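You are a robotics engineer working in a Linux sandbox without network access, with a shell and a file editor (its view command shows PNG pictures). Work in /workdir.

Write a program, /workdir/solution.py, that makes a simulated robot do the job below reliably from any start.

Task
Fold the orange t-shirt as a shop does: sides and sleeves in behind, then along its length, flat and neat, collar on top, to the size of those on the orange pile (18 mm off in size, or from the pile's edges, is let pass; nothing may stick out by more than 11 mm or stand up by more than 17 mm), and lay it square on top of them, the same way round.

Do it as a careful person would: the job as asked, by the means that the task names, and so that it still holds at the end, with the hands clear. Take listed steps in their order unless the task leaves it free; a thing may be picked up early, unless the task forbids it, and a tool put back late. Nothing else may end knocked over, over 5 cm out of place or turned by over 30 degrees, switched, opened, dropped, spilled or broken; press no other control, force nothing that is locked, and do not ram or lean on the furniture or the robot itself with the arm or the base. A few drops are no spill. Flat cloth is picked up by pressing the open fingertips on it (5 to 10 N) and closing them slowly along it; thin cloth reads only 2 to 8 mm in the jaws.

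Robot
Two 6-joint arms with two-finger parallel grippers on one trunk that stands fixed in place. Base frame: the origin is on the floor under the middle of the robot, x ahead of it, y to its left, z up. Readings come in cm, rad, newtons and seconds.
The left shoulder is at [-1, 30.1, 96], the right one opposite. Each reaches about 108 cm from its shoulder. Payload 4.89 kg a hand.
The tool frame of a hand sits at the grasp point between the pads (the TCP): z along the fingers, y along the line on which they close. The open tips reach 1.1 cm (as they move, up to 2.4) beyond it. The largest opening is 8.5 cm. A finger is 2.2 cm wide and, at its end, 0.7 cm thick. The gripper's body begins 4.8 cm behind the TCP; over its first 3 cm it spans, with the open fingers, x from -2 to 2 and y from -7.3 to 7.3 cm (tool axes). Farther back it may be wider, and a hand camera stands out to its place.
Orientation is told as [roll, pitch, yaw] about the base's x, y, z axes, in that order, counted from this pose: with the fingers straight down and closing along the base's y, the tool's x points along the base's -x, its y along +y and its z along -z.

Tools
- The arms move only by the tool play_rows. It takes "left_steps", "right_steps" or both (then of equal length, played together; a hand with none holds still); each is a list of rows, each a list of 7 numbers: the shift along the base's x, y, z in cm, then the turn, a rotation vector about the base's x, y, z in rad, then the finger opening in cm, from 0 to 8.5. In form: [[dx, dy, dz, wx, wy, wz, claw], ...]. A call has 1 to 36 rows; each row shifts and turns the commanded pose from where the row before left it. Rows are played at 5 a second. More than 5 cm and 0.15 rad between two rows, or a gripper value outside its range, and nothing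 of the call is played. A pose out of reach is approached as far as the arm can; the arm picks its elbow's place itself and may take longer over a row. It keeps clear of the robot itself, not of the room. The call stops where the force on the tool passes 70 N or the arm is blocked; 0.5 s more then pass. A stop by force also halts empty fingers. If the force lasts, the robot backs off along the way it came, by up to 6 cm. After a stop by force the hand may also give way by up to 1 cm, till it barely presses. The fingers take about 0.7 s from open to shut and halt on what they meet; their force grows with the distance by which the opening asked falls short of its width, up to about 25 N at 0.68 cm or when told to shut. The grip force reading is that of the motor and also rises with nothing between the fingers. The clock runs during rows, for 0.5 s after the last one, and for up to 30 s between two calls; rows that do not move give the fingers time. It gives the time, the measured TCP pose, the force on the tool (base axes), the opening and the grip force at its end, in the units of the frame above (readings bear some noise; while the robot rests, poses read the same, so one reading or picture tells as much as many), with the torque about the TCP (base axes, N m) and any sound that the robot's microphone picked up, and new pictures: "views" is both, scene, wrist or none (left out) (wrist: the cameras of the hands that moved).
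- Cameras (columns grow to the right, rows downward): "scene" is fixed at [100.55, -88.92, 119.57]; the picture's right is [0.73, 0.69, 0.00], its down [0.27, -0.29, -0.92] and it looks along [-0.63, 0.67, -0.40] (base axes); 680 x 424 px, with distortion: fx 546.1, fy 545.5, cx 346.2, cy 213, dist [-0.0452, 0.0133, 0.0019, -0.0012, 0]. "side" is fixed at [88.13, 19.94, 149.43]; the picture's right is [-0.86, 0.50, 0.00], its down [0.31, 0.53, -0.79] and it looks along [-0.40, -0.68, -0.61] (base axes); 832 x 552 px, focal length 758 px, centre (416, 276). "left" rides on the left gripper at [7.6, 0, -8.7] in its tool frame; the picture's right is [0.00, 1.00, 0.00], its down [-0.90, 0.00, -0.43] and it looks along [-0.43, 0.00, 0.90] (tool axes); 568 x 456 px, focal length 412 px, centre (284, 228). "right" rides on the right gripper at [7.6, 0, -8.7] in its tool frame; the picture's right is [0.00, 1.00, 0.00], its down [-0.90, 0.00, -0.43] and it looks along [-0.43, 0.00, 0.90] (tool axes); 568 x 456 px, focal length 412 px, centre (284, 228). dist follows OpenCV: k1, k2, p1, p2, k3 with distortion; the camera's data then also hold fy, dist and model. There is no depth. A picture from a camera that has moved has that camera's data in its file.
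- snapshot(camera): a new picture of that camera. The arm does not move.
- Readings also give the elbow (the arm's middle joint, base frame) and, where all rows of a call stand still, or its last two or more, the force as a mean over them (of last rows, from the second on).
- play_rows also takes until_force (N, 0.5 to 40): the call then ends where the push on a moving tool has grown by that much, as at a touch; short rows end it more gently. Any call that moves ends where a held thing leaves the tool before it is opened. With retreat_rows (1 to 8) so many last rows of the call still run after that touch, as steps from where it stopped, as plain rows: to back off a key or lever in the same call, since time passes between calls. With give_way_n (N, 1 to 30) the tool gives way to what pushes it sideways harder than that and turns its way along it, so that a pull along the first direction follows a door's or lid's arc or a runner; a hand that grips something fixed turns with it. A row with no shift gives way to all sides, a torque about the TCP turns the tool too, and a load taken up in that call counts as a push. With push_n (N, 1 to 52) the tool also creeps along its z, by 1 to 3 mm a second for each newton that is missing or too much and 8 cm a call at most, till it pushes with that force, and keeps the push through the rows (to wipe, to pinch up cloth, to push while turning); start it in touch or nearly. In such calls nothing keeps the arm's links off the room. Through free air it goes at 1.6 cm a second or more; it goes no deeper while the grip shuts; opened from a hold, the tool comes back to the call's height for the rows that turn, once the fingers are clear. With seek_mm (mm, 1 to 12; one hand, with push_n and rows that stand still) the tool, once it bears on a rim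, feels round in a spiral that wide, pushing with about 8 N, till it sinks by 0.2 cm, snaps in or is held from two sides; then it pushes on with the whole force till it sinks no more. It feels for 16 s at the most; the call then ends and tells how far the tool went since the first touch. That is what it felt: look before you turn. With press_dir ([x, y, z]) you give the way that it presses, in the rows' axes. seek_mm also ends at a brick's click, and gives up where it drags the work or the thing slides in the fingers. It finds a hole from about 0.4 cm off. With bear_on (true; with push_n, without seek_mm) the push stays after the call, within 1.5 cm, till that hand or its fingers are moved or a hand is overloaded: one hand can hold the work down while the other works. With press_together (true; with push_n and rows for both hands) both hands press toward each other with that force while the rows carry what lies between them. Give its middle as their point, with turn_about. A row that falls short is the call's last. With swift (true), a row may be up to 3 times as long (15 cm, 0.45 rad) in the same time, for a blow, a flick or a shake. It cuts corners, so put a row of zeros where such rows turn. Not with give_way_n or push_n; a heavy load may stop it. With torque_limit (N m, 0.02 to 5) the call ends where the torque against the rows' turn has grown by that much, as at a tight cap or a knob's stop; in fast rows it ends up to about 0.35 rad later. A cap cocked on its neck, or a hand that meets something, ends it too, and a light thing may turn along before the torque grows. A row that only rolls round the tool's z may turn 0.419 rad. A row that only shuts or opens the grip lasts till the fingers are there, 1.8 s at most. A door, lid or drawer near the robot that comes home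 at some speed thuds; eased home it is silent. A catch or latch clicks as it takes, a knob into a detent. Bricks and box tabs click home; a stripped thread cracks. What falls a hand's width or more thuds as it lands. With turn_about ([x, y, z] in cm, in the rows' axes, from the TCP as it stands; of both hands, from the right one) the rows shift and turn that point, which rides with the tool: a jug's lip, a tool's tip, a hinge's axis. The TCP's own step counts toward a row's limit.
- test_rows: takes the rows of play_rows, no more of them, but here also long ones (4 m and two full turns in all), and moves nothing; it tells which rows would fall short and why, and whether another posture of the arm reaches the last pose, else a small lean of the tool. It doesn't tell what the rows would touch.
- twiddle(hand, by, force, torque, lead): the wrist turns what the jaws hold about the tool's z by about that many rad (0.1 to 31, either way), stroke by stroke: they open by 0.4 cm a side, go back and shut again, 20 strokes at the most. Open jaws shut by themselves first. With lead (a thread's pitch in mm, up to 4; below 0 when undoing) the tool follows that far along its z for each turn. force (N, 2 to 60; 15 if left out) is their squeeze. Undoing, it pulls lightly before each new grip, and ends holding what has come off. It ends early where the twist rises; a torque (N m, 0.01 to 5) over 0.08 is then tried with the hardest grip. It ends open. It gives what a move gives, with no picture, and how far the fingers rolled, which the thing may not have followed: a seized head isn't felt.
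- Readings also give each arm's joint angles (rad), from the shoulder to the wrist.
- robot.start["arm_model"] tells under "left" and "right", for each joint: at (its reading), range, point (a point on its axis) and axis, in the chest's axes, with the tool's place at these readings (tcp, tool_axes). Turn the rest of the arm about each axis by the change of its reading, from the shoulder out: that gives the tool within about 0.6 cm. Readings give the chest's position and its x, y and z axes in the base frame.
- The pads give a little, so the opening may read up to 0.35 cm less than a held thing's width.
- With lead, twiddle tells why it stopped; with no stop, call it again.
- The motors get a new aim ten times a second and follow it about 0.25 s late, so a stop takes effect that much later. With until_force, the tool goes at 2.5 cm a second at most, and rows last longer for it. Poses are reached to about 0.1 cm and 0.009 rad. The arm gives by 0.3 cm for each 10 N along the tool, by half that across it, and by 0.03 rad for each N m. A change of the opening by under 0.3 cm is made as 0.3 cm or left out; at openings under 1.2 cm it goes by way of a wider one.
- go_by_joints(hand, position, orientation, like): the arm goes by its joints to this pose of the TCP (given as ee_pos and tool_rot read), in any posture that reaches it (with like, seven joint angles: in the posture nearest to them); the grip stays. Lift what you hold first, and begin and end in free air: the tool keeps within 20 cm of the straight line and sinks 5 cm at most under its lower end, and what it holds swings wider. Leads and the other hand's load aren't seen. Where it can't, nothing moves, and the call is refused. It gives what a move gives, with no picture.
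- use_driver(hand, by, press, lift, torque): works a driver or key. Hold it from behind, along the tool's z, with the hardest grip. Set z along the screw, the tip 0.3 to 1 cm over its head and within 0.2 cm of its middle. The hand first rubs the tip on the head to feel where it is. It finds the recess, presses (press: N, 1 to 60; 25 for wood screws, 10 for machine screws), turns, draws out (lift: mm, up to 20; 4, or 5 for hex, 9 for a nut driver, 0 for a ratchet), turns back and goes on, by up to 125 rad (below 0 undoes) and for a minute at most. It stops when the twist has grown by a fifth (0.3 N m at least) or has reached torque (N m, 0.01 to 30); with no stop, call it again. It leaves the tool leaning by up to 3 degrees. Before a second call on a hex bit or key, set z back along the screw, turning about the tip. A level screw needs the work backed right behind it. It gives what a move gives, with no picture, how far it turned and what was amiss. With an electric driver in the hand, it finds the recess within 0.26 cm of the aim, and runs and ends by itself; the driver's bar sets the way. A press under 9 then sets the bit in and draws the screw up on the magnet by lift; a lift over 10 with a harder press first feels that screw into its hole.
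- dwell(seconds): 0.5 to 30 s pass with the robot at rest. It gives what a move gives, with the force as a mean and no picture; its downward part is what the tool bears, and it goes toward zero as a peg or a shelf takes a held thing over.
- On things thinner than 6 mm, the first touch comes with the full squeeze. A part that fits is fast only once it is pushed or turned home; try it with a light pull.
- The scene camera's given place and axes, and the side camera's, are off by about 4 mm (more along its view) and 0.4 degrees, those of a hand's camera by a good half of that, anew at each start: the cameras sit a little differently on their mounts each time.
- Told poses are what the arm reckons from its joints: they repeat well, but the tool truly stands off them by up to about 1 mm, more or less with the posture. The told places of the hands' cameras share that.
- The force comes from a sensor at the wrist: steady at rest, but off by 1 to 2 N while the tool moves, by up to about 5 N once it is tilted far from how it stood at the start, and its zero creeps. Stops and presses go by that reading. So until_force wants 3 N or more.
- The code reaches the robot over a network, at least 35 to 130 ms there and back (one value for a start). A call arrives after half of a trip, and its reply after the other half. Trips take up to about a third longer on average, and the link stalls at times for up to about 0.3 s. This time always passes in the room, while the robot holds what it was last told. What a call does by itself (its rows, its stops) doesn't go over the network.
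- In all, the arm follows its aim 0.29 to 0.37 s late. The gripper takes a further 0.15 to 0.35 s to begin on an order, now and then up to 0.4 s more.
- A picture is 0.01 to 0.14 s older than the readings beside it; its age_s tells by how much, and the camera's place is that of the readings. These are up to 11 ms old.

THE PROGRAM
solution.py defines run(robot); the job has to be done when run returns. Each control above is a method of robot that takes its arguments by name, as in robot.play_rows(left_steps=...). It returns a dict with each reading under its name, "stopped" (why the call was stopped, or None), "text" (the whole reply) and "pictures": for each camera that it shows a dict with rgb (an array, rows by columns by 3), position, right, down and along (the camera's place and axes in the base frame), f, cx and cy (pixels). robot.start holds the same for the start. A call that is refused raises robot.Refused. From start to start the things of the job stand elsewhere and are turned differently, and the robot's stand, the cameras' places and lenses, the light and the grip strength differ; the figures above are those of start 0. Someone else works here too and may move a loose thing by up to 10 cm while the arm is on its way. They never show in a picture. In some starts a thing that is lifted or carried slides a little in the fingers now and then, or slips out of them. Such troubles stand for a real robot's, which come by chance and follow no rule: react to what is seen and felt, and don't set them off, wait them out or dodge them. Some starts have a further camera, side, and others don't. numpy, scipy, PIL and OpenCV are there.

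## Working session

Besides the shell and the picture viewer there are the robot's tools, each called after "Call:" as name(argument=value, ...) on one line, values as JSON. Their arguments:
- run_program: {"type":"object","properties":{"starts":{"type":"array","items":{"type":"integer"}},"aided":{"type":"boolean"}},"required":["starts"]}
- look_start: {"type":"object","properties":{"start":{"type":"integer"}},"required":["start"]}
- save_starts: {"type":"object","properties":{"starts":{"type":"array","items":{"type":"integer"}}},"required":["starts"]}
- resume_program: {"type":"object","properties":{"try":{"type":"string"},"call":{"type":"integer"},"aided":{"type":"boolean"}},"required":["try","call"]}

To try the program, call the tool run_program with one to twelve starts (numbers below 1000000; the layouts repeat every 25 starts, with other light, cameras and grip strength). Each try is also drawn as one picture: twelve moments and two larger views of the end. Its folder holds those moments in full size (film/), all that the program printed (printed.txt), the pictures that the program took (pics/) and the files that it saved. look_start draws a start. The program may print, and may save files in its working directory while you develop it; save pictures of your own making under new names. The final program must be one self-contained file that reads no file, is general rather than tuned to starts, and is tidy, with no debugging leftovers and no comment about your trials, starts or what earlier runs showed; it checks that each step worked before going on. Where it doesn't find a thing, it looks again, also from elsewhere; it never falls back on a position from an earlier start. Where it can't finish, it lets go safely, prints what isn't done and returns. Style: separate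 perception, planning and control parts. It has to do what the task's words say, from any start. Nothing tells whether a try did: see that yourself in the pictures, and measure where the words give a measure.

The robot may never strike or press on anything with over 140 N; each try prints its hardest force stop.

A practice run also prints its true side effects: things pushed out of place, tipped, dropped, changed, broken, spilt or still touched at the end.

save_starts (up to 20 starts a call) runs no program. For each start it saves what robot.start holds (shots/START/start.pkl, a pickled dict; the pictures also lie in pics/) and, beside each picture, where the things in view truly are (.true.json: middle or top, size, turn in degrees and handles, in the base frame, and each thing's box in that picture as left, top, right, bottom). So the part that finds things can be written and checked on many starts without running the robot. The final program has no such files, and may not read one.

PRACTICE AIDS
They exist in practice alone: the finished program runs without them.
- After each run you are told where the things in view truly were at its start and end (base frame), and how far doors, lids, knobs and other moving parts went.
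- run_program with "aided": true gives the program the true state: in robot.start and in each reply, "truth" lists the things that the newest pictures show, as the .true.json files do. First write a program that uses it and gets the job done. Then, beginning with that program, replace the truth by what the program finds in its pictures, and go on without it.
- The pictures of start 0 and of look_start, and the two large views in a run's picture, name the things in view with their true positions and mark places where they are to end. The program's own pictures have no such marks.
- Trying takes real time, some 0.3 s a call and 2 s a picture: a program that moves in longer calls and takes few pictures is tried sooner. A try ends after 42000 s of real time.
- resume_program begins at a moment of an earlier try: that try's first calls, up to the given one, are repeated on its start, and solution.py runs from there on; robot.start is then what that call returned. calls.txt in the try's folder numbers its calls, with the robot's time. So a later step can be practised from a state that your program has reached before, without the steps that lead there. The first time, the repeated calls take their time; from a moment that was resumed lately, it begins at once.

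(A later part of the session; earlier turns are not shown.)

```bash
cd /workdir && ls -la . dev tools runs && cat runs/009_start4/out.txt | head -100
```

```text
.:
total 60
drwxr-xr-x 10 agent agent  4096 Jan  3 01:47 .
drwxr-xr-x 22 root  root   4096 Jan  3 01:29 ..
drwxr-xr-x  2 agent agent  4096 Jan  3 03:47 __pycache__
-rwxr-xr-x  1 agent agent   151 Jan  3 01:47 build.sh
drwxr-xr-x  2 agent agent  4096 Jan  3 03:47 dev
drwxr-xr-x  2 agent agent  4096 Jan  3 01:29 pics
drwxr-xr-x 25 agent agent  4096 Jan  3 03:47 runs
drwxr-xr-x 27 agent agent  4096 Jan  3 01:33 shots
-rw-r--r--  1 agent agent 13625 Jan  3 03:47 solution.py
drwxr-xr-x  3 agent agent  4096 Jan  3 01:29 start0
drwxr-xr-x  2 agent agent  4096 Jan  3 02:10 tools
drwxr-xr-x  2 agent agent  4096 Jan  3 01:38 view

dev:
total 76
drwxr-xr-x  2 agent agent 4096 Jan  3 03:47 .
drwxr-xr-x 10 agent agent 4096 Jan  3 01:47 ..
-rw-r--r--  1 agent agent 2280 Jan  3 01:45 a_geom.py
-rw-r--r--  1 agent agent 4845 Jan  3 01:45 b_percep.py
-rw-r--r--  1 agent agent 2993 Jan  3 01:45 c_control.py
-rw-r--r--  1 agent agent  567 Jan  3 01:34 e1.py
-rw-r--r--  1 agent agent  163 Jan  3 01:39 e2.py
-rw-r--r--  1 agent agent 6124 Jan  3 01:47 e3.py
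-rw-r--r--  1 agent agent 2378 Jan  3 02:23 e4.py
-rw-r--r--  1 agent agent 3193 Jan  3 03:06 e5.py
-rw-r--r--  1 agent agent 1441 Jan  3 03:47 e6.py
-rw-r--r--  1 agent agent 4963 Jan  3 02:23 job0.py
-rw-r--r--  1 agent agent 5106 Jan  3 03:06 job1.py
-rw-r--r--  1 agent agent 2116 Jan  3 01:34 lib0.py
-rw-r--r--  1 agent agent 2066 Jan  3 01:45 x_debug.py

runs:
total 100
drwxr-xr-x 25 agent agent 4096 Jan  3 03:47 .
drwxr-xr-x 10 agent agent 4096 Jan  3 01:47 ..
drwxr-xr-x  3 agent agent 4096 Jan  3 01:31 002_start1
drwxr-xr-x  4 agent agent 4096 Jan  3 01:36 004_start3
drwxr-xr-x  4 agent agent 4096 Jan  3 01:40 005_start0
drwxr-xr-x  4 agent agent 4096 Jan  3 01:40 005_start1
drwxr-xr-x  4 agent agent 4096 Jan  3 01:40 005_start12
drwxr-xr-x  4 agent agent 4096 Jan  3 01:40 005_start17
drwxr-xr-x  4 agent agent 4096 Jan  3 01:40 005_start2
drwxr-xr-x  4 agent agent 4096 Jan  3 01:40 005_start21
drwxr-xr-x  4 agent agent 4096 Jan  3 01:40 005_start25
drwxr-xr-x  4 agent agent 4096 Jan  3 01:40 005_start4
drwxr-xr-x  4 agent agent 4096 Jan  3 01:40 005_start5
drwxr-xr-x  4 agent agent 4096 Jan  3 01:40 005_start6
drwxr-xr-x  4 agent agent 4096 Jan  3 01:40 005_start7
drwxr-xr-x  4 agent agent 4096 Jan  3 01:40 005_start8
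drwxr-xr-x  4 agent agent 4096 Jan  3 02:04 006_start0
drwxr-xr-x  4 agent agent 4096 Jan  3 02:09 006_start1
drwxr-xr-x  4 agent agent 4096 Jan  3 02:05 006_start17
drwxr-xr-x  4 agent agent 4096 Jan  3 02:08 006_start3
drwxr-xr-x  4 agent agent 4096 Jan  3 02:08 006_start4
drwxr-xr-x  4 agent agent 4096 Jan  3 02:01 006_start8
drwxr-xr-x  4 agent agent 4096 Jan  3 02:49 007_start1
drwxr-xr-x  4 agent agent 4096 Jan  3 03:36 008_start1
drwxr-xr-x  4 agent agent 4096 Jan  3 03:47 009_start4

tools:
total 20
drwxr-xr-x  2 agent agent 4096 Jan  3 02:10 .
drwxr-xr-x 10 agent agent 4096 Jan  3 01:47 ..
-rw-r--r--  1 agent agent 1460 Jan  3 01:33 montage_starts.py
-rw-r--r--  1 agent agent  968 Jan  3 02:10 tops.py
-rw-r--r--  1 agent agent 2744 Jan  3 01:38 vz.py
near 77 0 -0.5 10 | every row is in reach
near 77 0 -0.5 25 | every row is in reach
near 77 0 -0.5 40 | left hand would fall short: row 19 (row 19: the arm would meet the robot's body; short by 0.8 cm and 0.0 rad; no clear posture reaches the last pose from here; it does with the tool turned by [-0.157, 0.192, 0.087] rad about the base axes)
near 77 0 -0.5 55 | every row is in reach
near 77 0 0 10 | every row is in reach
near 77 0 0 25 | left hand would fall short: row 16, 17, 18, 19 (row 16: the arm would meet the robot's body; short by 1.4 cm and 0.0 rad; another posture of the arm reaches the last pose)
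near 77 0 0 40 | left hand would fall short: row 13, 14, 15, 16, 17, 18, 19 (row 13: the arm would meet the robot's body; short by 1.4 cm and 0.0 rad; no clear posture reaches the last pose from here; it does with the tool turned by [0.0, 0.262, 0.0] rad about the base axes)
near 77 0 0 55 | left hand would fall short: row 15, 16, 17, 18, 19 (row 15: the arm would meet the robot's body; short by 2.1 cm and 0.0 rad; another posture of the arm reaches the last pose)
near 77 0 0.5 10 | every row is in reach
near 77 0 0.5 25 | left hand would fall short: row 10, 11, 12, 13, 14, 15, 16, 17, 18, 19 (row 10: the arm would meet the robot's body; short by 0.4 cm and 0.0 rad; no clear posture reaches the last pose from here; it does with the tool turned by [0.0, 0.262, 0.0] rad about the base axes)
near 77 0 0.5 40 | left hand would fall short: row 7, 8, 9, 10, 11, 12, 13, 14, 15, 16, 17, 18, 19 (row 7: the arm would meet the robot's body; short by 0.8 cm and 0.0 rad; no clear posture reaches the last pose from here)
near 77 0 0.5 55 | left hand would fall short: row 8, 9, 10, 11, 12, 13, 14, 15, 16, 17, 18, 19 (row 8: the arm would meet the robot's body; short by 0.6 cm and 0.0 rad; no clear posture reaches the last pose from here; it does with the tool turned by [0.0, 0.524, 0.0] rad about the base axes)
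near 77 -1.57 -0.5 10 | left hand would fall short: row 19 (row 19: the arm would meet the robot's body; short by 1.5 cm and 0.0 rad; no clear posture reaches the last pose from here; it does with the tool turned by [0.0, 0.524, 0.0] rad about the base axes)
near 77 -1.57 -0.5 25 | left hand would fall short: row 19 (row 19: the arm would meet the robot's body; short by 1.4 cm and 0.0 rad; no clear posture reaches the last pose from here; it does with the tool turned by [0.0, 0.524, 0.0] rad about the base axes)
near 77 -1.57 -0.5 40 | left hand would fall short: row 19 (row 19: the arm would meet the robot's body; short by 1.4 cm and 0.0 rad; no clear posture reaches the last pose from here; it does with the tool turned by [0.0, 0.524, 0.0] rad about the base axes)
near 77 -1.57 -0.5 55 | left hand would fall short: row 19 (row 19: the arm would meet the robot's body; short by 1.4 cm and 0.0 rad; no clear posture reaches the last pose from here; it does with the tool turned by [0.0, 0.524, 0.0] rad about the base axes)
near 77 -1.57 0 10 | left hand would fall short: row 18, 19 (row 18: the arm would meet the robot's body; short by 0.5 cm and 0.0 rad; no clear posture reaches the last pose from here)
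near 77 -1.57 0 25 | left hand would fall short: row 16, 17, 18, 19 (row 16: the arm would meet the robot's body; short by 1.5 cm and 0.0 rad; no clear posture reaches the last pose from here)
near 77 -1.57 0 40 | left hand would fall short: row 13, 14, 15, 16, 17, 18, 19 (row 13: the arm would meet the robot's body; short by 1.3 cm and 0.0 rad; no clear posture reaches the last pose from here)
near 77 -1.57 0 55 | left hand would fall short: row 15, 16, 17, 18, 19 (row 15: the arm would meet the robot's body; short by 2.0 cm and 0.0 rad; no clear posture reaches the last pose from here)
near 77 -1.57 0.5 10 | left hand would fall short: row 17, 18, 19 (row 17: the arm would meet the robot's body; short by 2.0 cm and 0.0 rad; no clear posture reaches the last pose from here)
near 77 -1.57 0.5 25 | left hand would fall short: row 10, 11, 12, 13, 14, 15, 16, 17, 18, 19 (row 10: the arm would meet the robot's body; short by 0.5 cm and 0.0 rad; no clear posture reaches the last pose from here)
near 77 -1.57 0.5 40 | left hand would fall short: row 7, 8, 9, 10, 11, 12, 13, 14, 15, 16, 17, 18, 19 (row 7: the arm would meet the robot's body; short by 0.8 cm and 0.0 rad; no clear posture reaches the last pose from here)
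near 77 -1.57 0.5 55 | left hand would fall short: row 8, 9, 10, 11, 12, 13, 14, 15, 16, 17, 18, 19 (row 8: the arm would meet the robot's body; short by 0.6 cm and 0.0 rad; no clear posture reaches the last pose from here)
near 77 1.57 -0.5 10 | left hand would fall short: row 19 (row 19: the arm would meet the robot's body; short by 1.5 cm and 0.0 rad; no clear posture reaches the last pose from here; it does with the tool turned by [0.0, 0.524, 0.0] rad about the base axes)
near 77 1.57 -0.5 25 | left hand would fall short: row 19 (row 19: the arm would meet the robot's body; short by 1.4 cm and 0.0 rad; no clear posture reaches the last pose from here; it does with the tool turned by [0.0, 0.524, 0.0] rad about the base axes)
near 77 1.57 -0.5 40 | left hand would fall short: row 19 (row 19: the arm would meet the robot's body; short by 1.4 cm and 0.0 rad; no clear posture reaches the last pose from here; it does with the tool turned by [0.0, 0.524, 0.0] rad about the base axes)
near 77 1.57 -0.5 55 | left hand would fall short: row 19 (row 19: the arm would meet the robot's body; short by 1.4 cm and 0.0 rad; no clear posture reaches the last pose from here; it does with the tool turned by [0.0, 0.524, 0.0] rad about the base axes)
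near 77 1.57 0 10 | left hand would fall short: row 18, 19 (row 18: the arm would meet the robot's body; short by 0.5 cm and 0.0 rad; no clear posture reaches the last pose from here)
near 77 1.57 0 25 | left hand would fall short: row 16, 17, 18, 19 (row 16: the arm would meet the robot's body; short by 1.4 cm and 0.0 rad; no clear posture reaches the last pose from here)
near 77 1.57 0 40 | left hand would fall short: row 13, 14, 15, 16, 17, 18, 19 (row 13: the arm would meet the robot's body; short by 1.3 cm and 0.0 rad; no clear posture reaches the last pose from here)
near 77 1.57 0 55 | left hand would fall short: row 15, 16, 17, 18, 19 (row 15: the arm would meet the robot's body; short by 2.0 cm and 0.0 rad; no clear posture reaches the last pose from here)
near 77 1.57 0.5 10 | left hand would fall short: row 17, 18, 19 (row 17: the arm would meet the robot's body; short by 2.0 cm and 0.0 rad; no clear posture reaches the last pose from here)
near 77 1.57 0.5 25 | left hand would fall short: row 10, 11, 12, 13, 14, 15, 16, 17, 18, 19 (row 10: the arm would meet the robot's body; short by 0.4 cm and 0.0 rad; no clear posture reaches the last pose from here)
near 77 1.57 0.5 40 | left hand would fall short: row 7, 8, 9, 10, 11, 12, 13, 14, 15, 16, 17, 18, 19 (row 7: the arm would meet the robot's body; short by 0.8 cm and 0.0 rad; no clear posture reaches the last pose from here)
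near 77 1.57 0.5 55 | left hand would fall short: row 8, 9, 10, 11, 12, 13, 14, 15, 16, 17, 18, 19 (row 8: the arm would meet the robot's body; short by 0.6 cm and 0.0 rad; no clear posture reaches the last pose from here)
near 125 0 -0.5 10 | every row is in reach
near 125 0 -0.5 25 | every row is in reach
near 125 0 -0.5 40 | every row is in reach
near 125 0 -0.5 55 | every row is in reach
near 125 0 0 10 | every row is in reach
near 125 0 0 25 | every row is in reach
near 125 0 0 40 | every row is in reach
near 125 0 0 55 | every row is in reach
near 125 0 0.5 10 | every row is in reach
near 125 0 0.5 25 | every row is in reach
near 125 0 0.5 40 | left hand would fall short: row 12, 13, 14, 15, 16, 17, 18, 19 (row 12: the arm would meet the robot's body; short by 0.8 cm and 0.0 rad; no clear posture reaches the last pose from here; it does with the tool turned by [0.0, 0.524, 0.0] rad about the base axes)
near 125 0 0.5 55 | every row is in reach
near 125 -1.57 -0.5 10 | every row is in reach
near 125 -1.57 -0.5 25 | every row is in reach
near 125 -1.57 -0.5 40 | every row is in reach
near 125 -1.57 -0.5 55 | every row is in reach
near 125 -1.57 0 10 | every row is in reach
near 125 -1.57 0 25 | every row is in reach
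near 125 -1.57 0 40 | every row is in reach
near 125 -1.57 0 55 | left hand would fall short: row 19 (row 19: joint 6 at its end (1 is at the shoulder); short by 0.5 cm and 0.0 rad; another posture of the arm reaches the last pose)
near 125 -1.57 0.5 10 | every row is in reach
near 125 -1.57 0.5 25 | every row is in reach
near 125 -1.57 0.5 40 | left hand would fall short: row 12, 13, 14, 15, 16, 17, 18, 19 (row 12: the arm would meet the robot's body; short by 0.6 cm and 0.0 rad; no clear posture reaches the last pose from here; it does with the tool turned by [0.0, 0.524, 0.0] rad about the base axes)
near 125 -1.57 0.5 55 | left hand would fall short: row 14, 15, 16, 17, 18, 19 (row 14: joint 6 at its end (1 is at the shoulder); short by 2.0 cm and 0.0 rad; another posture of the arm reaches the last pose)
near 125 1.57 -0.5 10 | every row is in reach
near 125 1.57 -0.5 25 | every row is in reach
near 125 1.57 -0.5 40 | every row is in reach
near 125 1.57 -0.5 55 | every row is in reach
near 125 1.57 0 10 | every row is in reach
near 125 1.57 0 25 | every row is in reach
near 125 1.57 0 40 | every row is in reach
near 125 1.57 0 55 | every row is in reach
near 125 1.57 0.5 10 | every row is in reach
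near 125 1.57 0.5 25 | every row is in reach
near 125 1.57 0.5 40 | left hand would fall short: row 12, 13, 14, 15, 16, 17, 18, 19 (row 12: the arm would meet the robot's body; short by 0.6 cm and 0.0 rad; no clear posture reaches the last pose from here; it does with the tool turned by [0.0, 0.524, 0.0] rad about the base axes)
near 125 1.57 0.5 55 | every row is in reach
pair 0 0 | every row is in reach
pair 0 45 | left hand would fall short: row 19 (row 19: the arm would meet the other arm; short by 0.9 cm and 0.0 rad; another posture of the arm reaches the last pose)
pair 0 70 | every row is in reach
pair 0 90 | every row is in reach
pair 0 -45 | left hand would fall short: row 19 (row 19: the arm would meet the other arm; short by 0.9 cm and 0.0 rad; another posture of the arm reaches the last pose)
pair 0 -70 | every row is in reach
pair 0 -90 | left hand would fall short: row 14, 15, 16 (row 14: the arm would meet the other arm; short by 0.4 cm and 0.0 rad; another posture of the arm reaches the last pose) / right hand would fall short: row 15, 16 (row 15: the arm would meet the other arm; short by 1.0 cm and 0.0 rad; another posture of the arm reaches the last pose)
pair 15 0 | every row is in reach
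pair 15 45 | every row is in reach
pair 15 70 | every row is in reach
pair 15 90 | every row is in reach
pair 15 -45 | left hand would fall short: row 19 (row 19: the arm would meet the other arm; short by 0.4 cm and 0.0 rad; another posture of the arm reaches the last pose)
pair 15 -70 | every row is in reach
pair 15 -90 | left hand would fall short: row 16, 17, 18 (row 16: the arm would meet the other arm; short by 0.8 cm and 0.0 rad; another posture of the arm reaches the last pose) / right hand would fall short: row 1, 2, 3, 4, 5, 17, 18 (row 1: joint 3 at its end (1 is at the shoulder); short by 4.8 cm and 0.122 rad; another posture of the arm reaches the last pose)
pair 30 0 | every row is in reach
pair 30 45 | left hand would fall short: row 17, 18, 19 (row 17: the arm would meet the other arm; short by 1.0 cm and 0.0 rad; another posture of the arm reaches the last pose) / right hand would fall short: row 18, 19 (row 18: the arm would meet the other arm; short by 1.0 cm and 0.0 rad; no clear posture reaches the last pose from here; it does with the tool turned by [0.262, 0.0, 0.0] rad about the base axes)
pair 30 70 | every row is in reach
pair 30 90 | every row is in reach
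pair 30 -45 | left hand would fall short: row 19 (row 19: the arm would meet the other arm; short by 0.4 cm and 0.0 rad; another posture of the arm reaches the last pose)
pair 30 -70 | right hand would fall short: row 1, 2, 3, 4, 5, 6, 7, 8, 9, 10, 11, 12, 13, 14, 15, 16, 17, 19 (row 1: joint 3 at its end (1 is at the shoulder); short by 9.5 cm and 0.209 rad; no clear posture reaches the last pose from here; it does with the tool turned by [0.0, -0.524, 0.0] rad about the base axes)
pair 30 -90 | right hand would fall short: row 1, 2, 3, 4, 5, 6, 7, 8, 9, 10, 11, 12, 13, 14, 15, 16, 17, 18, 19 (row 1: joint 3 at its end (1 is at the shoulder); short by 16.7 cm and 0.367 rad; no clear posture reaches the last pose from here; it does with the tool turned by [0.524, 0.0, 0.0] rad about the base axes)
```

```bash
cd /workdir && cat dev/a_geom.py dev/b_percep.py dev/c_control.py dev/x_debug.py
```

```text
import time, pickle
import cv2
import numpy as np
from scipy import ndimage
from scipy.spatial.transform import Rotation

HANDS = ("left", "right")
UP = np.array([0.0, 0.0, 1.0])
WIDE_OPEN = 8.5


def unit(v):
    v = np.asarray(v, float)
    return v / max(np.linalg.norm(v), 1e-9)


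def normal_of(v):
    """The plane vector turned a quarter turn to the left."""
    return np.array([-v[1], v[0]])


def heading(angle):
    return np.array([np.cos(angle), np.sin(angle)])


def angle_of(v):
    return float(np.arctan2(v[1], v[0]))


def wrap(angle, period=2 * np.pi):
    return (angle + period / 2) % period - period / 2


def at_height(xy, z):
    return np.array([xy[0], xy[1], z], float)


def other(hand):
    return HANDS[hand == "left"]


def attitude(yaw=0.0, lean=0.0, toward=(1.0, 0.0)):
    """Tool turn: fingers down, yawed, then leaned so that they point toward a direction."""
    axis = np.cross(at_height(unit(toward), 0), UP)
    return Rotation.from_rotvec(axis * lean) * Rotation.from_rotvec(UP * yaw)


ARM_BASE = {"left": np.array([6.0, 42.0]), "right": np.array([6.0, -42.0])}
SHOULDER_Z, ARM_LENGTH, WRIST_ASIDE, WRIST_AHEAD, TOOL_LENGTH = 96.0, 81.6, 13.4, 10.0, 24.2


def reach_left(hand, position, turn):
    """How many cm of the arm's length are to spare at this pose."""
    fingers = turn.apply(-UP)
    wrist = np.asarray(position) - TOOL_LENGTH * fingers - at_height(ARM_BASE[hand], SHOULDER_Z)
    radius = np.hypot(wrist[0], wrist[1])
    if radius < WRIST_ASIDE + 8:
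        return -1.0
    swing = np.arcsin(WRIST_ASIDE / radius) * (1 if hand == "left" else -1)
    outward = at_height(heading(angle_of(wrist) + swing), 0)
    link = unit(np.cross(np.cross(UP, outward), -fingers))
    joint = wrist - WRIST_AHEAD * link
    span = np.hypot(joint @ outward, joint[2])
    return min(ARM_LENGTH - span, span - 16.0)


def easy_attitude(hand, position, yaw=0.0, spare=2.5, most=1.35):
    """The least outward lean of the tool with which the hand gets to a position."""
    outward = np.asarray(position[:2]) - ARM_BASE[hand]
    turns = [attitude(yaw, lean, outward) for lean in np.arange(0, most, 0.05)]
    spares = np.array([reach_left(hand, position, turn) for turn in turns])
    return turns[int(np.argmax(np.minimum(spares, spare)))]


# ---------------------------------------------------------------- perception
CELL = 0.25
MAP_X, MAP_Y = (12.0, 124.0), (-112.0, 96.0)
MAP_SHAPE = (int((MAP_X[1] - MAP_X[0]) / CELL), int((MAP_Y[1] - MAP_Y[0]) / CELL))


def cell_to_xy(rows, cols):
    return np.stack([MAP_X[1] - np.asarray(rows) * CELL, MAP_Y[1] - np.asarray(cols) * CELL], -1)


def xy_to_cell(xy):
    xy = np.asarray(xy, float)
    return (MAP_X[1] - xy[..., 0]) / CELL, (MAP_Y[1] - xy[..., 1]) / CELL


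MAP_XY = cell_to_xy(*np.indices(MAP_SHAPE))


def project(picture, points):
    offset = np.asarray(points, float) - picture["position"]
    depth = np.maximum(offset @ picture["along"], 1e-3)
    u = picture["f"] * (offset @ picture["right"]) / depth + picture["cx"]
    v = picture["f"] * (offset @ picture["down"]) / depth + picture["cy"]
    return np.stack([u, v], -1) - 0.5


def clear_of_fingers(picture):
    """The pixels of a hand camera that the open fingers don't cover."""
    height, width = picture["rgb"].shape[:2]
    clear = np.ones((height, width), np.uint8)
    outline = np.array([(-0.32, 0.125), (-0.44, 0.125), (-0.8, 0.45), (-0.8, 0.7), (-0.44, 0.7), (-0.305, 0.3)])
    for side in (1, -1):
        corners = outline * (side, 1) * picture["f"] + (picture["cx"], picture["cy"])
        cv2.fillPoly(clear, [corners.astype(np.int32)], 0)
    clear[:2] = clear[-2:] = clear[:, :2] = clear[:, -2:] = 0
    return clear


def flatten(picture, z):
    """A hand camera's picture laid on the level plane z, and how steeply it sees each cell."""
    points = np.dstack([MAP_XY, np.full(MAP_SHAPE, z)])
    pixels = np.clip(project(picture, points), -10, 2000).astype(np.float32)
    rgb = cv2.remap(np.asarray(picture["rgb"]), pixels, None, cv2.INTER_LINEAR)
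    seen = cv2.remap(clear_of_fingers(picture), pixels, None, cv2.INTER_NEAREST)
    offset = picture["position"] - points
    return rgb, seen * offset[..., 2] / np.linalg.norm(offset, axis=-1)


def orange(rgb):
    r, g, b = np.moveaxis(cv2.GaussianBlur(rgb, (0, 0), 0.6).astype(np.float32), -1, 0)
    return (r - g > 0.17 * (r + g)) & (r - b > 0.3 * (r + b)) & (r > 28)


def disc(radius):
    size = 2 * int(round(radius / CELL)) + 1
    return cv2.getStructuringElement(cv2.MORPH_ELLIPSE, (size, size))


def grown(mask, radius):
    change = cv2.dilate if radius > 0 else cv2.erode
    return change(mask.astype(np.uint8), disc(abs(radius))) > 0


class TopView:
    """The table from above, joined from hand-camera pictures."""

    def __init__(self, pictures, z):
        self.pictures = pictures
        layers, steepness = map(np.array, zip(*(flatten(p, z) for p in pictures)))
        best = steepness.argmax(0)
        self.rgb = np.take_along_axis(layers, best[None, ..., None], 0)[0]
        self.seen = steepness.max(0) > 0
        self.rgb[~self.seen] = 0
        self.orange = orange(self.rgb) & self.seen

    def blobs(self, least_area=40.0):
        labels, count = ndimage.label(grown(grown(self.orange, 0.3), -0.3))
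        masks = [labels == i + 1 for i in range(count) if (labels == i + 1).sum() * CELL ** 2 > least_area]
        return [ndimage.binary_fill_holes(m) for m in sorted(masks, key=np.sum, reverse=True)]


def points_of(mask):
    return MAP_XY[mask]


def table_bounds(view, inside):
    """Near, far and left edge of the light table top round a place on it."""
    grey = cv2.GaussianBlur(view.rgb.astype(np.float32).mean(2), (0, 0), 1.0)
    usable = grown(view.seen & ~grown(view.orange, 3), -1)
    row, col = (int(c) for c in xy_to_cell(inside))

    def edge(image, ok, start, step, lane):
        level = np.log(image[:, lane] + 5)
        drop = level - np.roll(level, -6 * step, 0)
        valid = ok[:, lane] & np.roll(ok[:, lane], -6 * step, 0)
        score = np.array([np.median(d[v]) if v.sum() > 30 else 0 for d, v in zip(drop, valid)])
        index = np.arange(start, len(score) - 7 if step > 0 else 7, step)
        hits = np.flatnonzero(score[index] > 0.12)
        if not len(hits):
            return None
        near = index[hits[0]:hits[0] + 8]
        return near[score[near].argmax()] + 3 * step

    lane = slice(max(col - 120, 0), col + 80)
    near, far = edge(grey, usable, row, 1, lane), edge(grey, usable, row, -1, lane)
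    left = edge(grey.T, usable.T, col, -1, slice(row - 60, row + 80))
    return (None if near is None else MAP_X[1] - near * CELL, None if far is None else MAP_X[1] - far * CELL,
            None if left is None else MAP_Y[1] - left * CELL)


def tip_of(mask, direction, depth=4.0):
    """Where to pinch the cloth's farthest tip in a direction, and the way the tip points."""
    points = points_of(grown(grown(mask, -0.5), 0.5))
    end = points[np.argmax(points @ unit(direction))]
    middle = points[np.linalg.norm(points - end, axis=1) < depth].mean(0)
    return middle, unit(end - middle)


# ---------------------------------------------------------------- control
ROWS_PER_CALL = 36


class Arms:
    """Moves the two hands and keeps the newest readings."""

    def __init__(self, robot):
        self.robot = robot
        self.reading = dict(robot.start)
        self.grip = {h: 0.0 if self.reading[h + "_grip_force"] > 8 else min(self.opening(h), WIDE_OPEN) for h in HANDS}

    def position(self, hand):
        return np.array(self.reading[hand + "_ee_pos"], float)

    def turn(self, hand):
        return Rotation.from_euler("xyz", self.reading[hand + "_tool_rot"])

    def force(self, hand):
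        return np.array(self.reading[hand + "_contact_force"], float)

    def opening(self, hand):
        return float(self.reading[hand + "_opening"])

    def play(self, rows, **options):
        """Plays rows, given by hand; returns why they were stopped, or None."""
        count = len(next(iter(rows.values())))
        for first in range(0, count, ROWS_PER_CALL):
            steps = {h + "_steps": np.asarray(r, float)[first:first + ROWS_PER_CALL].tolist() for h, r in rows.items()}
            reply = self.robot.play_rows(**steps, **options)
            self.reading.update(reply)
            for hand in rows:
                self.grip[hand] = steps[hand + "_steps"][-1][6]
            if reply["stopped"]:
                return reply["stopped"]
        return None

    def travel(self, routes, speed=22.0, **options):
        """Takes hands through lists of (position, turn) together, easing in and out."""
        routes = {h: [(self.position(h), self.turn(h))] + list(r) for h, r in routes.items()}
        spans = np.max([[max(np.linalg.norm(b[0] - a[0]) / (speed / 5), (b[1] * a[1].inv()).magnitude() / 0.135, 1e-3)
                         for a, b in zip(r, r[1:])] for r in routes.values()], axis=0)
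        marks = np.concatenate([[0], np.cumsum(spans)])
        pace = np.ones(int(np.ceil(marks[-1] + 1)))
        pace[[0, -1]] = 0.5
        times = np.concatenate([[0], np.cumsum(pace)]) * marks[-1] / pace.sum()
        rows = {}
        for hand, route in routes.items():
            poses = []
            for t in times:
                i = min(np.searchsorted(marks, t, "right") - 1, len(spans) - 1)
                share = (t - marks[i]) / spans[i]
                (p, a), (q, b) = route[i], route[i + 1]
                poses.append((p + share * (q - p), Rotation.from_rotvec(share * (b * a.inv()).as_rotvec()) * a))
            rows[hand] = [[*(q - p), *(b * a.inv()).as_rotvec(), self.grip[hand]] for (p, a), (q, b) in zip(poses, poses[1:])]
        return self.play(rows, **options)

    def go(self, poses, **options):
        return self.travel({h: [pose] for h, pose in poses.items()}, **options)

    def shift(self, shifts, **options):
        return self.go({h: (self.position(h) + s, self.turn(h)) for h, s in shifts.items()}, **options)

    def picture(self, hand):
        return self.robot.snapshot(camera=hand)["pictures"][hand]


class Spy:
    """Development wrapper: logs every call."""
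    def __init__(s, robot):
        s.r = robot; s.start = robot.start; s.t0 = time.time(); s.n = 0; s.truth = robot.start.get('truth'); s.Refused = robot.Refused; s.k=0
        s.f = open('log.txt', 'w')
    def note(s, *a):
        print(*a, file=s.f, flush=True)
    def __getattr__(s, name):
        def call(**k):
            res = getattr(s.r, name)(**k); s.n += 1
            if res.get('truth'): s.truth = res['truth']
            if name == 'snapshot': s.note(f"#{s.n} snap {k['camera']}")
            elif 'clock' in res:
                hs = [h for h in HANDS if h + '_steps' in k] or HANDS
                opts = {a: b for a, b in k.items() if not a.endswith('_steps')}
                s.note(f"#{s.n} [{time.time()-s.t0:.0f}s] t={res['clock']} n={len(k.get(hs[0]+'_steps',[]))}", opts or '', res['stopped'] or '',
                       *[f"{h[0].upper()}{np.round(res[h+'_ee_pos'],2).tolist()} {np.round(res[h+'_tool_rot'],2).tolist()} F{res[h+'_contact_force']} o{res[h+'_opening']} g{res[h+'_grip_force']}" for h in hs])
            return res
        return call
    def shirt(s):
        return next((t for t in s.truth or [] if t['name'] == 'orange t-shirt'), None)
    def show(s, view, name, marks=(), lines=()):
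        im = np.ascontiguousarray(view.rgb[..., ::-1])
        px = lambda p: tuple(int(round(float(c))) for c in xy_to_cell(np.asarray(p)[:2])[::-1])
        s.k += 1
        cv2.imwrite(f'raw{s.k:02d}_{name}.png', im)
        t = s.shirt()
        if t:
            for p, l in zip(t['own_corners'] + [t['neck']], ['H', 'h', 'S', 's', 'N']):
                cv2.circle(im, px(p), 2, (255, 0, 0), -1); cv2.putText(im, l, px(p), 0, .45, (255, 0, 0), 1)
            s.note('  truth', name, {a: t[a] for a in ('own_corners', 'neck', 'top_z', 'lies_open')})
        for p in marks: cv2.circle(im, px(p), 4, (0, 255, 0), 1)
        for l in lines: cv2.polylines(im, [np.array([px(p) for p in l])], False, (255, 255, 0), 1)
        cv2.imwrite(f'top{s.k:02d}_{name}.png', im)
```

```bash
cd /workdir && cat dev/job1.py dev/e5.py; cat dev/job0.py
```

```text
TIP = 2.4
SIGN = {'left': 1, 'right': -1}


def tip_reach(opening):
    return TIP - (5.72 - np.sqrt(5.72 ** 2 - (opening / 2 - 0.49) ** 2))


HALF = np.array([(0, 0), (17.25, 0), (17.25, 29.5), (22.5, 27.5), (26.5, 36.5), (14.5, 43), (5.3, 47.8), (0, 46.3)])
OUTLINE = np.vstack([HALF[1:], HALF[-2:0:-1] * (-1, 1)])


def resample(poly, step=1.0):
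    out = []
    for a, b in zip(poly, np.roll(poly, -1, 0)):
        n = max(int(np.linalg.norm(b - a) / step), 1)
        out += [a + (b - a) * k / n for k in range(n)]
    return np.array(out)


class Frame:
    def __init__(s, origin, up):
        s.o = np.array(origin, float); s.up = unit(up); s.side = normal_of(s.up)
    def world(s, uv):
        uv = np.asarray(uv, float); return s.o + uv[..., :1] * s.side + uv[..., 1:] * s.up
    def local(s, xy):
        d = np.asarray(xy, float) - s.o; return np.stack([d @ s.side, d @ s.up], -1)


def signed_distance(mask):
    return (ndimage.distance_transform_edt(~mask) - ndimage.distance_transform_edt(mask)) * CELL


def fit_flat(mask):
    from scipy.optimize import minimize
    sd = signed_distance(mask); pts = resample(OUTLINE); w = np.where(np.abs(pts[:, 0]) > 17.5, .3, 1)
    def cost(p, scale):
        f = Frame(p[:2], heading(p[2] / 20)); d = ndimage.map_coordinates(sd, xy_to_cell(f.world(pts - (0, 24))), order=1, mode='nearest')
        return np.mean(w * np.log1p((d / scale) ** 2))
    c = points_of(mask).mean(0)
    best = min((minimize(cost, [*c, a * 20], (2.,), method='Powell') for a in np.arange(0, 6.28, .79)), key=lambda r: r.fun)
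    p = minimize(cost, best.x, (.5,), method='Powell').x
    up = heading(p[2] / 20)
    return Frame(p[:2] - 24 * up, up)


class Job:
    def __init__(s, robot):
        s.robot = robot; s.arms = Arms(robot); s.z = 74.0

    def park(s, h):
        return (np.array([42., 40 * SIGN[h] if h == 'left' else -32, 118.]), attitude())

    def look(s, name, c, h='left', z=.5, height=50):
        a = s.arms
        a.grip[h] = WIDE_OPEN
        pics = []
        for dx, lean in ((-6, -.3), (-6, 0.0)):
            p = np.array([c[0] + dx, c[1], s.z + height])
            while reach_left(h, p, attitude(0, -.3)) < 1: p += (-1, 0, -0.3)
            r = {h: [(p, attitude(0, lean))]}
            if not pics:
                r = {k: [(at_height(a.position(k), max(a.position(k)[2], s.z + 14)), a.turn(k)), (p, attitude(0, lean)) if k == h else s.park(k)] for k in HANDS}
            a.travel(r)
            pics.append(a.picture(h))
        s.view = TopView(pics, s.z + z)
        s.robot.show(s.view, name)
        return s.shirt()

    def shirt(s):
        return max((m for m in s.view.blobs() if np.linalg.norm(points_of(m).mean(0) - s.pile) > 14), key=np.sum)

    def tip_pose(s, xy, z, yaw, lean=0., toward=(1, 0)):
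        turn = attitude(yaw, lean, toward)
        return at_height(xy, s.z + z) - TIP * turn.apply(-UP), turn

    def yaw_for(s, h, closing, prefer=None):
        prefer = -0.5 * SIGN[h] if prefer is None else prefer
        return prefer + wrap(angle_of(closing) - np.pi / 2 - prefer, np.pi)

    def pinch(s, targets, opening=4.0, thick=0.3, force=6, prefer=None, pics=False):
        a = s.arms; routes = {}; yaws = {}
        for h, (xy, closing) in targets.items():
            a.grip[h] = opening
            yaws[h] = yaw = s.yaw_for(h, closing, prefer)
            turn = easy_attitude(h, at_height(xy, s.z + 8), yaw)
            p = at_height(xy, s.z + thick) - turn.apply(-UP) * tip_reach(opening)
            routes[h] = [(p + 7 * UP, turn), (p + 0.1 * UP, turn)]
        a.travel(routes)
        if pics:
            for h in targets: a.picture(h)
        a.play({h: [[0, 0, 0, 0, 0, 0, opening]] * 3 for h in targets}, push_n=force)
        ws = [*np.arange(opening - 0.7, 1.25, -0.7), 0, 0, 0]
        rise = np.diff([tip_reach(w) for w in [opening, opening, *ws[:-1]]])
        a.play({h: [[0.03 * (-1) ** i, 0, dz, 0, 0, 0, w] for i, (w, dz) in enumerate(zip(ws, rise))] for h in targets})
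        if pics:
            for h in targets: a.picture(h)
        return yaws

    def release(s, hands, opening=3.0, back=None):
        a = s.arms; rows = {}
        for h in hands:
            f = a.turn(h).apply(-UP); b = np.zeros(3) if back is None else at_height(back, 0)
            rows[h] = [[0, 0, 0.02, 0, 0, 0, opening]] * 4 + [[*(b - f * k + UP * u), 0, 0, 0, opening] for k, u in ((.7, 0), (1.5, .2), (2, 1), (1, 3))]
        a.play(rows)

    def fold_point(s, h, start, end, lean, opening=3.6, inset=0.9, end_z=1.5, rise=.6, name=''):
        """start: point on the cloth's edge."""
        a = s.arms; d = unit(end - start); R = np.linalg.norm(end - start) / 2
        yaw = s.pinch({h: (start + inset * d, d)}, opening, pics=True)[h]
        route = []
        p0 = start + inset * d; p1 = end - inset * d
        for t in np.linspace(0, 1, 7)[1:]:
            k = (1 - np.cos(np.pi * t)) / 2
            route.append(s.tip_pose(p0 + (p1 - p0) * k, end_z * k + rise * R * np.sin(np.pi * t), yaw, lean * t, -d))
        a.travel({h: route}, speed=15)
        a.picture(h)
        s.release([h])


def edge_u(mask, f, v, sg, band=1.0):
    L = f.local(points_of(mask)); sel = L[np.abs(L[:, 1] - v) < band]
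    return sg * np.max(sg * sel[:, 0])


def edge_v(mask, f, u, sg, band=0.5):
    L = f.local(points_of(mask)); sel = L[np.abs(L[:, 0] - u) < band]
    return sg * np.max(sg * sel[:, 1])


def cuff(mask, f, sg):
    L = f.local(points_of(mask)); d = unit([sg * 1, -0.35]); L = L[L[:, 1] > 24]
    k = L @ d
    return L[k > k.max() - 0.8].mean(0), d


def run(robot):
    j = Job(Spy(robot)); a = j.arms; note = j.robot.note
    j.pile = np.array([59, -34.4]); mid = 15
    m = j.look('sleeves', (52, 22)); pts = points_of(m)
    tg = {}
    for h in HANDS:
        c = pts[np.argmax(pts @ [1, 0.6 * SIGN[h]])]
        tg[h] = (c - [0.9, SIGN[h] * 1.8], np.array([1., 0]))
    yaw = j.pinch(tg, 3.6, pics=True)
    gap = np.linalg.norm(a.position('left') - a.position('right')) - 0.3
    P = lambda h, x, z, lean: j.tip_pose([x, mid + SIGN[h] * gap / 2], z, yaw[h], lean)
    a.travel({h: [P(h, 66, 20, 0), P(h, 76, 42, .6), P(h, 84, 50, 1.0)] for h in HANDS})
    robot.snapshot(camera='scene')
    a.travel({h: [P(h, 80, 46, .9), P(h, 62, 25, .6), P(h, 45, 6, .5), P(h, 40, 1.2, .5)] for h in HANDS}, speed=18)
    for h in HANDS: a.picture(h)
    j.release(HANDS)
    m = j.look('hem', (62, mid)); f = fit_flat(m)
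    j.robot.show(j.view, 'hemfit', lines=[f.world(OUTLINE)])
    # sleeves out
    tg = {}; goal = {}
    for h in HANDS:
        c, d = cuff(m, f, SIGN[h]); dw = f.world(d) - f.o
        tg[h] = (f.world(c - 0.9 * d), dw); goal[h] = f.world(np.array([SIGN[h] * 24.5, 32.]) - 0.9 * d)
    yaw = j.pinch(tg, 3.6, pics=True)
    a.travel({h: [j.tip_pose((tg[h][0] + goal[h]) / 2, 2, yaw[h]), j.tip_pose(goal[h], .6, yaw[h])] for h in HANDS}, speed=10)
    j.release(HANDS)
    m = j.look('flat', (62, mid)); f = fit_flat(m)
    j.robot.show(j.view, 'flatfit', lines=[f.world(OUTLINE)])
    W = 10.75
    for sg, lean in ((1, 0.0), (-1, 0.6)):
        h = 'left' if sg > 0 else 'right'
        u = edge_u(m, f, 2.5, sg); c, d = cuff(m, f, sg)
        note('side', sg, u, c)
        j.fold_point(h, f.world([u, 2.5]), f.world([2 * sg * W - u, 2.5]), lean)
        j.look('hemcorner', (62, mid))
        a.go({other(h): j.park(other(h))})
        j.fold_point(h, f.world(c), f.world([2 * sg * W - c[0], c[1]]), lean)
        m2 = j.look('side', (62, mid))
        note('edge', [round(edge_u(m2, f, v, sg), 1) for v in range(2, 46, 4)])
    m = m2
    tg = {}; top = edge_v(m, f, 0, 1, 8)
    for h in HANDS:
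        u = edge_u(m, f, 2, SIGN[h]) - SIGN[h] * 2.2
        tg[h] = (f.world([u, edge_v(m, f, u, -1) + 0.9]), f.up)
    yaw = j.pinch(tg, 3.6, thick=0.6, pics=True)
    routes = {h: [] for h in HANDS}
    for h in HANDS:
        p0 = tg[h][0]; p1 = f.world([f.local(p0)[0], top - 1.5])
        for t in np.linspace(0, 1, 9)[1:]:
            k = (1 - np.cos(np.pi * t)) / 2
            routes[h].append(j.tip_pose(p0 + (p1 - p0) * k, 2.5 * k + 15 * np.sin(np.pi * t), yaw[h], .4 * t, -f.up))
    a.travel(routes, speed=16)
    for h in HANDS: a.picture(h)
    j.release(HANDS)
    j.look('folded', (72, mid), z=1.5, height=40)
    robot.snapshot(camera='scene')


def tip_reach(opening):
    return 2.4 - (5.72 - np.sqrt(5.72 ** 2 - (opening / 2 - 0.49) ** 2))


class Job:
    def __init__(s, robot):
        s.robot = robot; s.arms = Arms(robot); s.z = 74.0

    def look(s, name, x=50, ys=None):
        a = s.arms
        ys = ys or {'left': s.mid + 22, 'right': s.mid - 22}
        poses = {}
        for h in HANDS:
            a.grip[h] = WIDE_OPEN
            xx, zz = x, 132
            while reach_left(h, [xx, ys[h], zz], attitude(0, -0.3)) < 1: xx -= 1; zz -= 0.7
            poses[h] = (np.array([xx, ys[h], zz]), attitude(0, -0.3))
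        a.travel({h: [(at_height(a.position(h), max(a.position(h)[2], s.z + 14)), a.turn(h)), poses[h]] for h in HANDS})
        pics = [a.picture(h) for h in HANDS]
        a.go({h: (poses[h][0], attitude(0, 0.05)) for h in HANDS})
        pics += [a.picture(h) for h in HANDS]
        v = TopView(pics, s.z + 0.5)
        s.view = v
        s.robot.show(v, name)
        return v

    def shirt(s):
        B = s.view.blobs()
        return max((m for m in B if np.linalg.norm(points_of(m).mean(0) - s.pile) > 12), key=np.sum)

    def pinch(s, targets, opening=4.5):
        """targets: hand -> (xy, closing direction)"""
        a = s.arms; routes = {}
        for h, (xy, closing) in targets.items():
            a.grip[h] = opening
            yaw = wrap(angle_of(closing) - np.pi / 2, np.pi)
            z = s.z + tip_reach(opening) + 0.5
            turn = easy_attitude(h, at_height(xy, z + 6), yaw)
            f = turn.apply(-UP)
            p = at_height(xy, s.z + 0.5) - f * tip_reach(opening)
            routes[h] = [(p + 8 * UP, turn), (p + 0.3 * UP, turn)]
        a.travel(routes)
        rows = [[0, 0, 0, 0, 0, 0, opening]] * 4
        a.play({h: rows for h in targets}, push_n=7)
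        rows = [[0, 0, 0, 0, 0, 0, w] for w in np.linspace(opening, 0, 8)[1:]]
        a.play({h: rows for h in targets}, push_n=7)

    def release(s, hands, opening=3.5):
        a = s.arms
        a.play({h: [[0, 0, 0, 0, 0, 0, opening]] * 3 + [[0, 0, 1, 0, 0, 0, opening], [0, 0, 3, 0, 0, 0, opening], [0, 0, 4, 0, 0, 0, opening]] for h in hands})

    def pose(s, h, p, yaw):
        p = np.array(p, float)
        return p, easy_attitude(h, p, yaw)

    def string_out(s, h, height):
        a = s.arms
        yaw = a.turn(h).as_euler('xyz')[2]
        y0, y1 = (s.lane_y[1], s.lane_y[0]) if h == 'left' else s.lane_y
        top = np.array([s.lane_x, y0, s.z + height]); end = np.array([s.lane_x, y0 + np.sign(y1 - y0) * min(height + 2, abs(y1 - y0)), s.z + 4])
        here = a.position(h)
        a.travel({h: [s.pose(h, [here[0], here[1], s.z + height * .6], yaw), s.pose(h, top, yaw)]})
        a.play({h: [[0, 0, 0, 0, 0, 0, 0]] * 2})
        s.robot.snapshot(camera='side')
        a.travel({h: [s.pose(h, top + (end - top) * k, yaw) for k in (.25, .5, .75, 1)]}, speed=20)
        s.release([h])
        return np.array([0, np.sign(y0 - y1)])

    def spread(s, height, drag):
        a = s.arms
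        yaw = {h: a.turn(h).as_euler('xyz')[2] for h in HANDS}
        d = a.position('left') - a.position('right'); gap = np.linalg.norm(d)
        turn = wrap(np.pi / 2 - angle_of(d))
        yaw = {h: np.clip(yaw[h] + turn, -2, 2) for h in HANDS}
        x1 = s.near + 6; x0 = min(x1 + drag, 85)
        side = {'left': 1, 'right': -1}
        a.travel({h: [s.pose(h, a.position(h) + UP * 12, yaw[h] - turn), s.pose(h, [x0, s.mid + side[h] * (gap / 2 - 2), s.z + height], yaw[h])] for h in HANDS})
        s.robot.snapshot(camera='side')
        for k in range(12):
            stop = a.play({h: [[0, side[h] * 0.5, 0, 0, 0, 0, 0]] * 8 for h in HANDS}, until_force=3.5)
            if stop: break
        s.robot.snapshot(camera='side'); s.robot.snapshot(camera='scene')
        gap = np.linalg.norm(a.position('left') - a.position('right'))
        s.robot.note('gap', gap)
        gap -= 1.5
        a.travel({h: [s.pose(h, [x0 + (x1 - x0) * k, s.mid + side[h] * gap / 2, s.z + height + (4 - height) * k], yaw[h]) for k in (.02, .33, .66, 1)] for h in HANDS}, speed=18)
        s.release(HANDS)

    def corner(s, i):
        p = np.array(s.robot.shirt()['own_corners'][i][:2])
        pts = points_of(s.shirt()); c = pts[np.linalg.norm(pts - p, axis=1) < 3.5].mean(0)
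        return c, normal_of(unit(p - c))

    def setup(s):
        a = s.arms
        ys = {'left': max(a.position('left')[1], 20), 'right': a.position('right')[1]}
        v = s.look('survey', 42, ys)
        cs = [points_of(m) for m in v.blobs()[:2]]
        heap, pile = sorted(cs, key=lambda c: -c.mean(0)[1])
        s.pile = pile.mean(0)
        near, far, left = table_bounds(v, heap.mean(0))
        s.near = near or 20; s.left = left or 80
        s.lane_y = (pile[:, 1].max() + 8, min(s.left - 6, pile[:, 1].max() + 76))
        s.lane_x = max(s.near + 17, 50)
        s.mid = np.mean(s.lane_y)
        s.robot.note('table', near, far, left, s.lane_y)
        return heap.mean(0)
```

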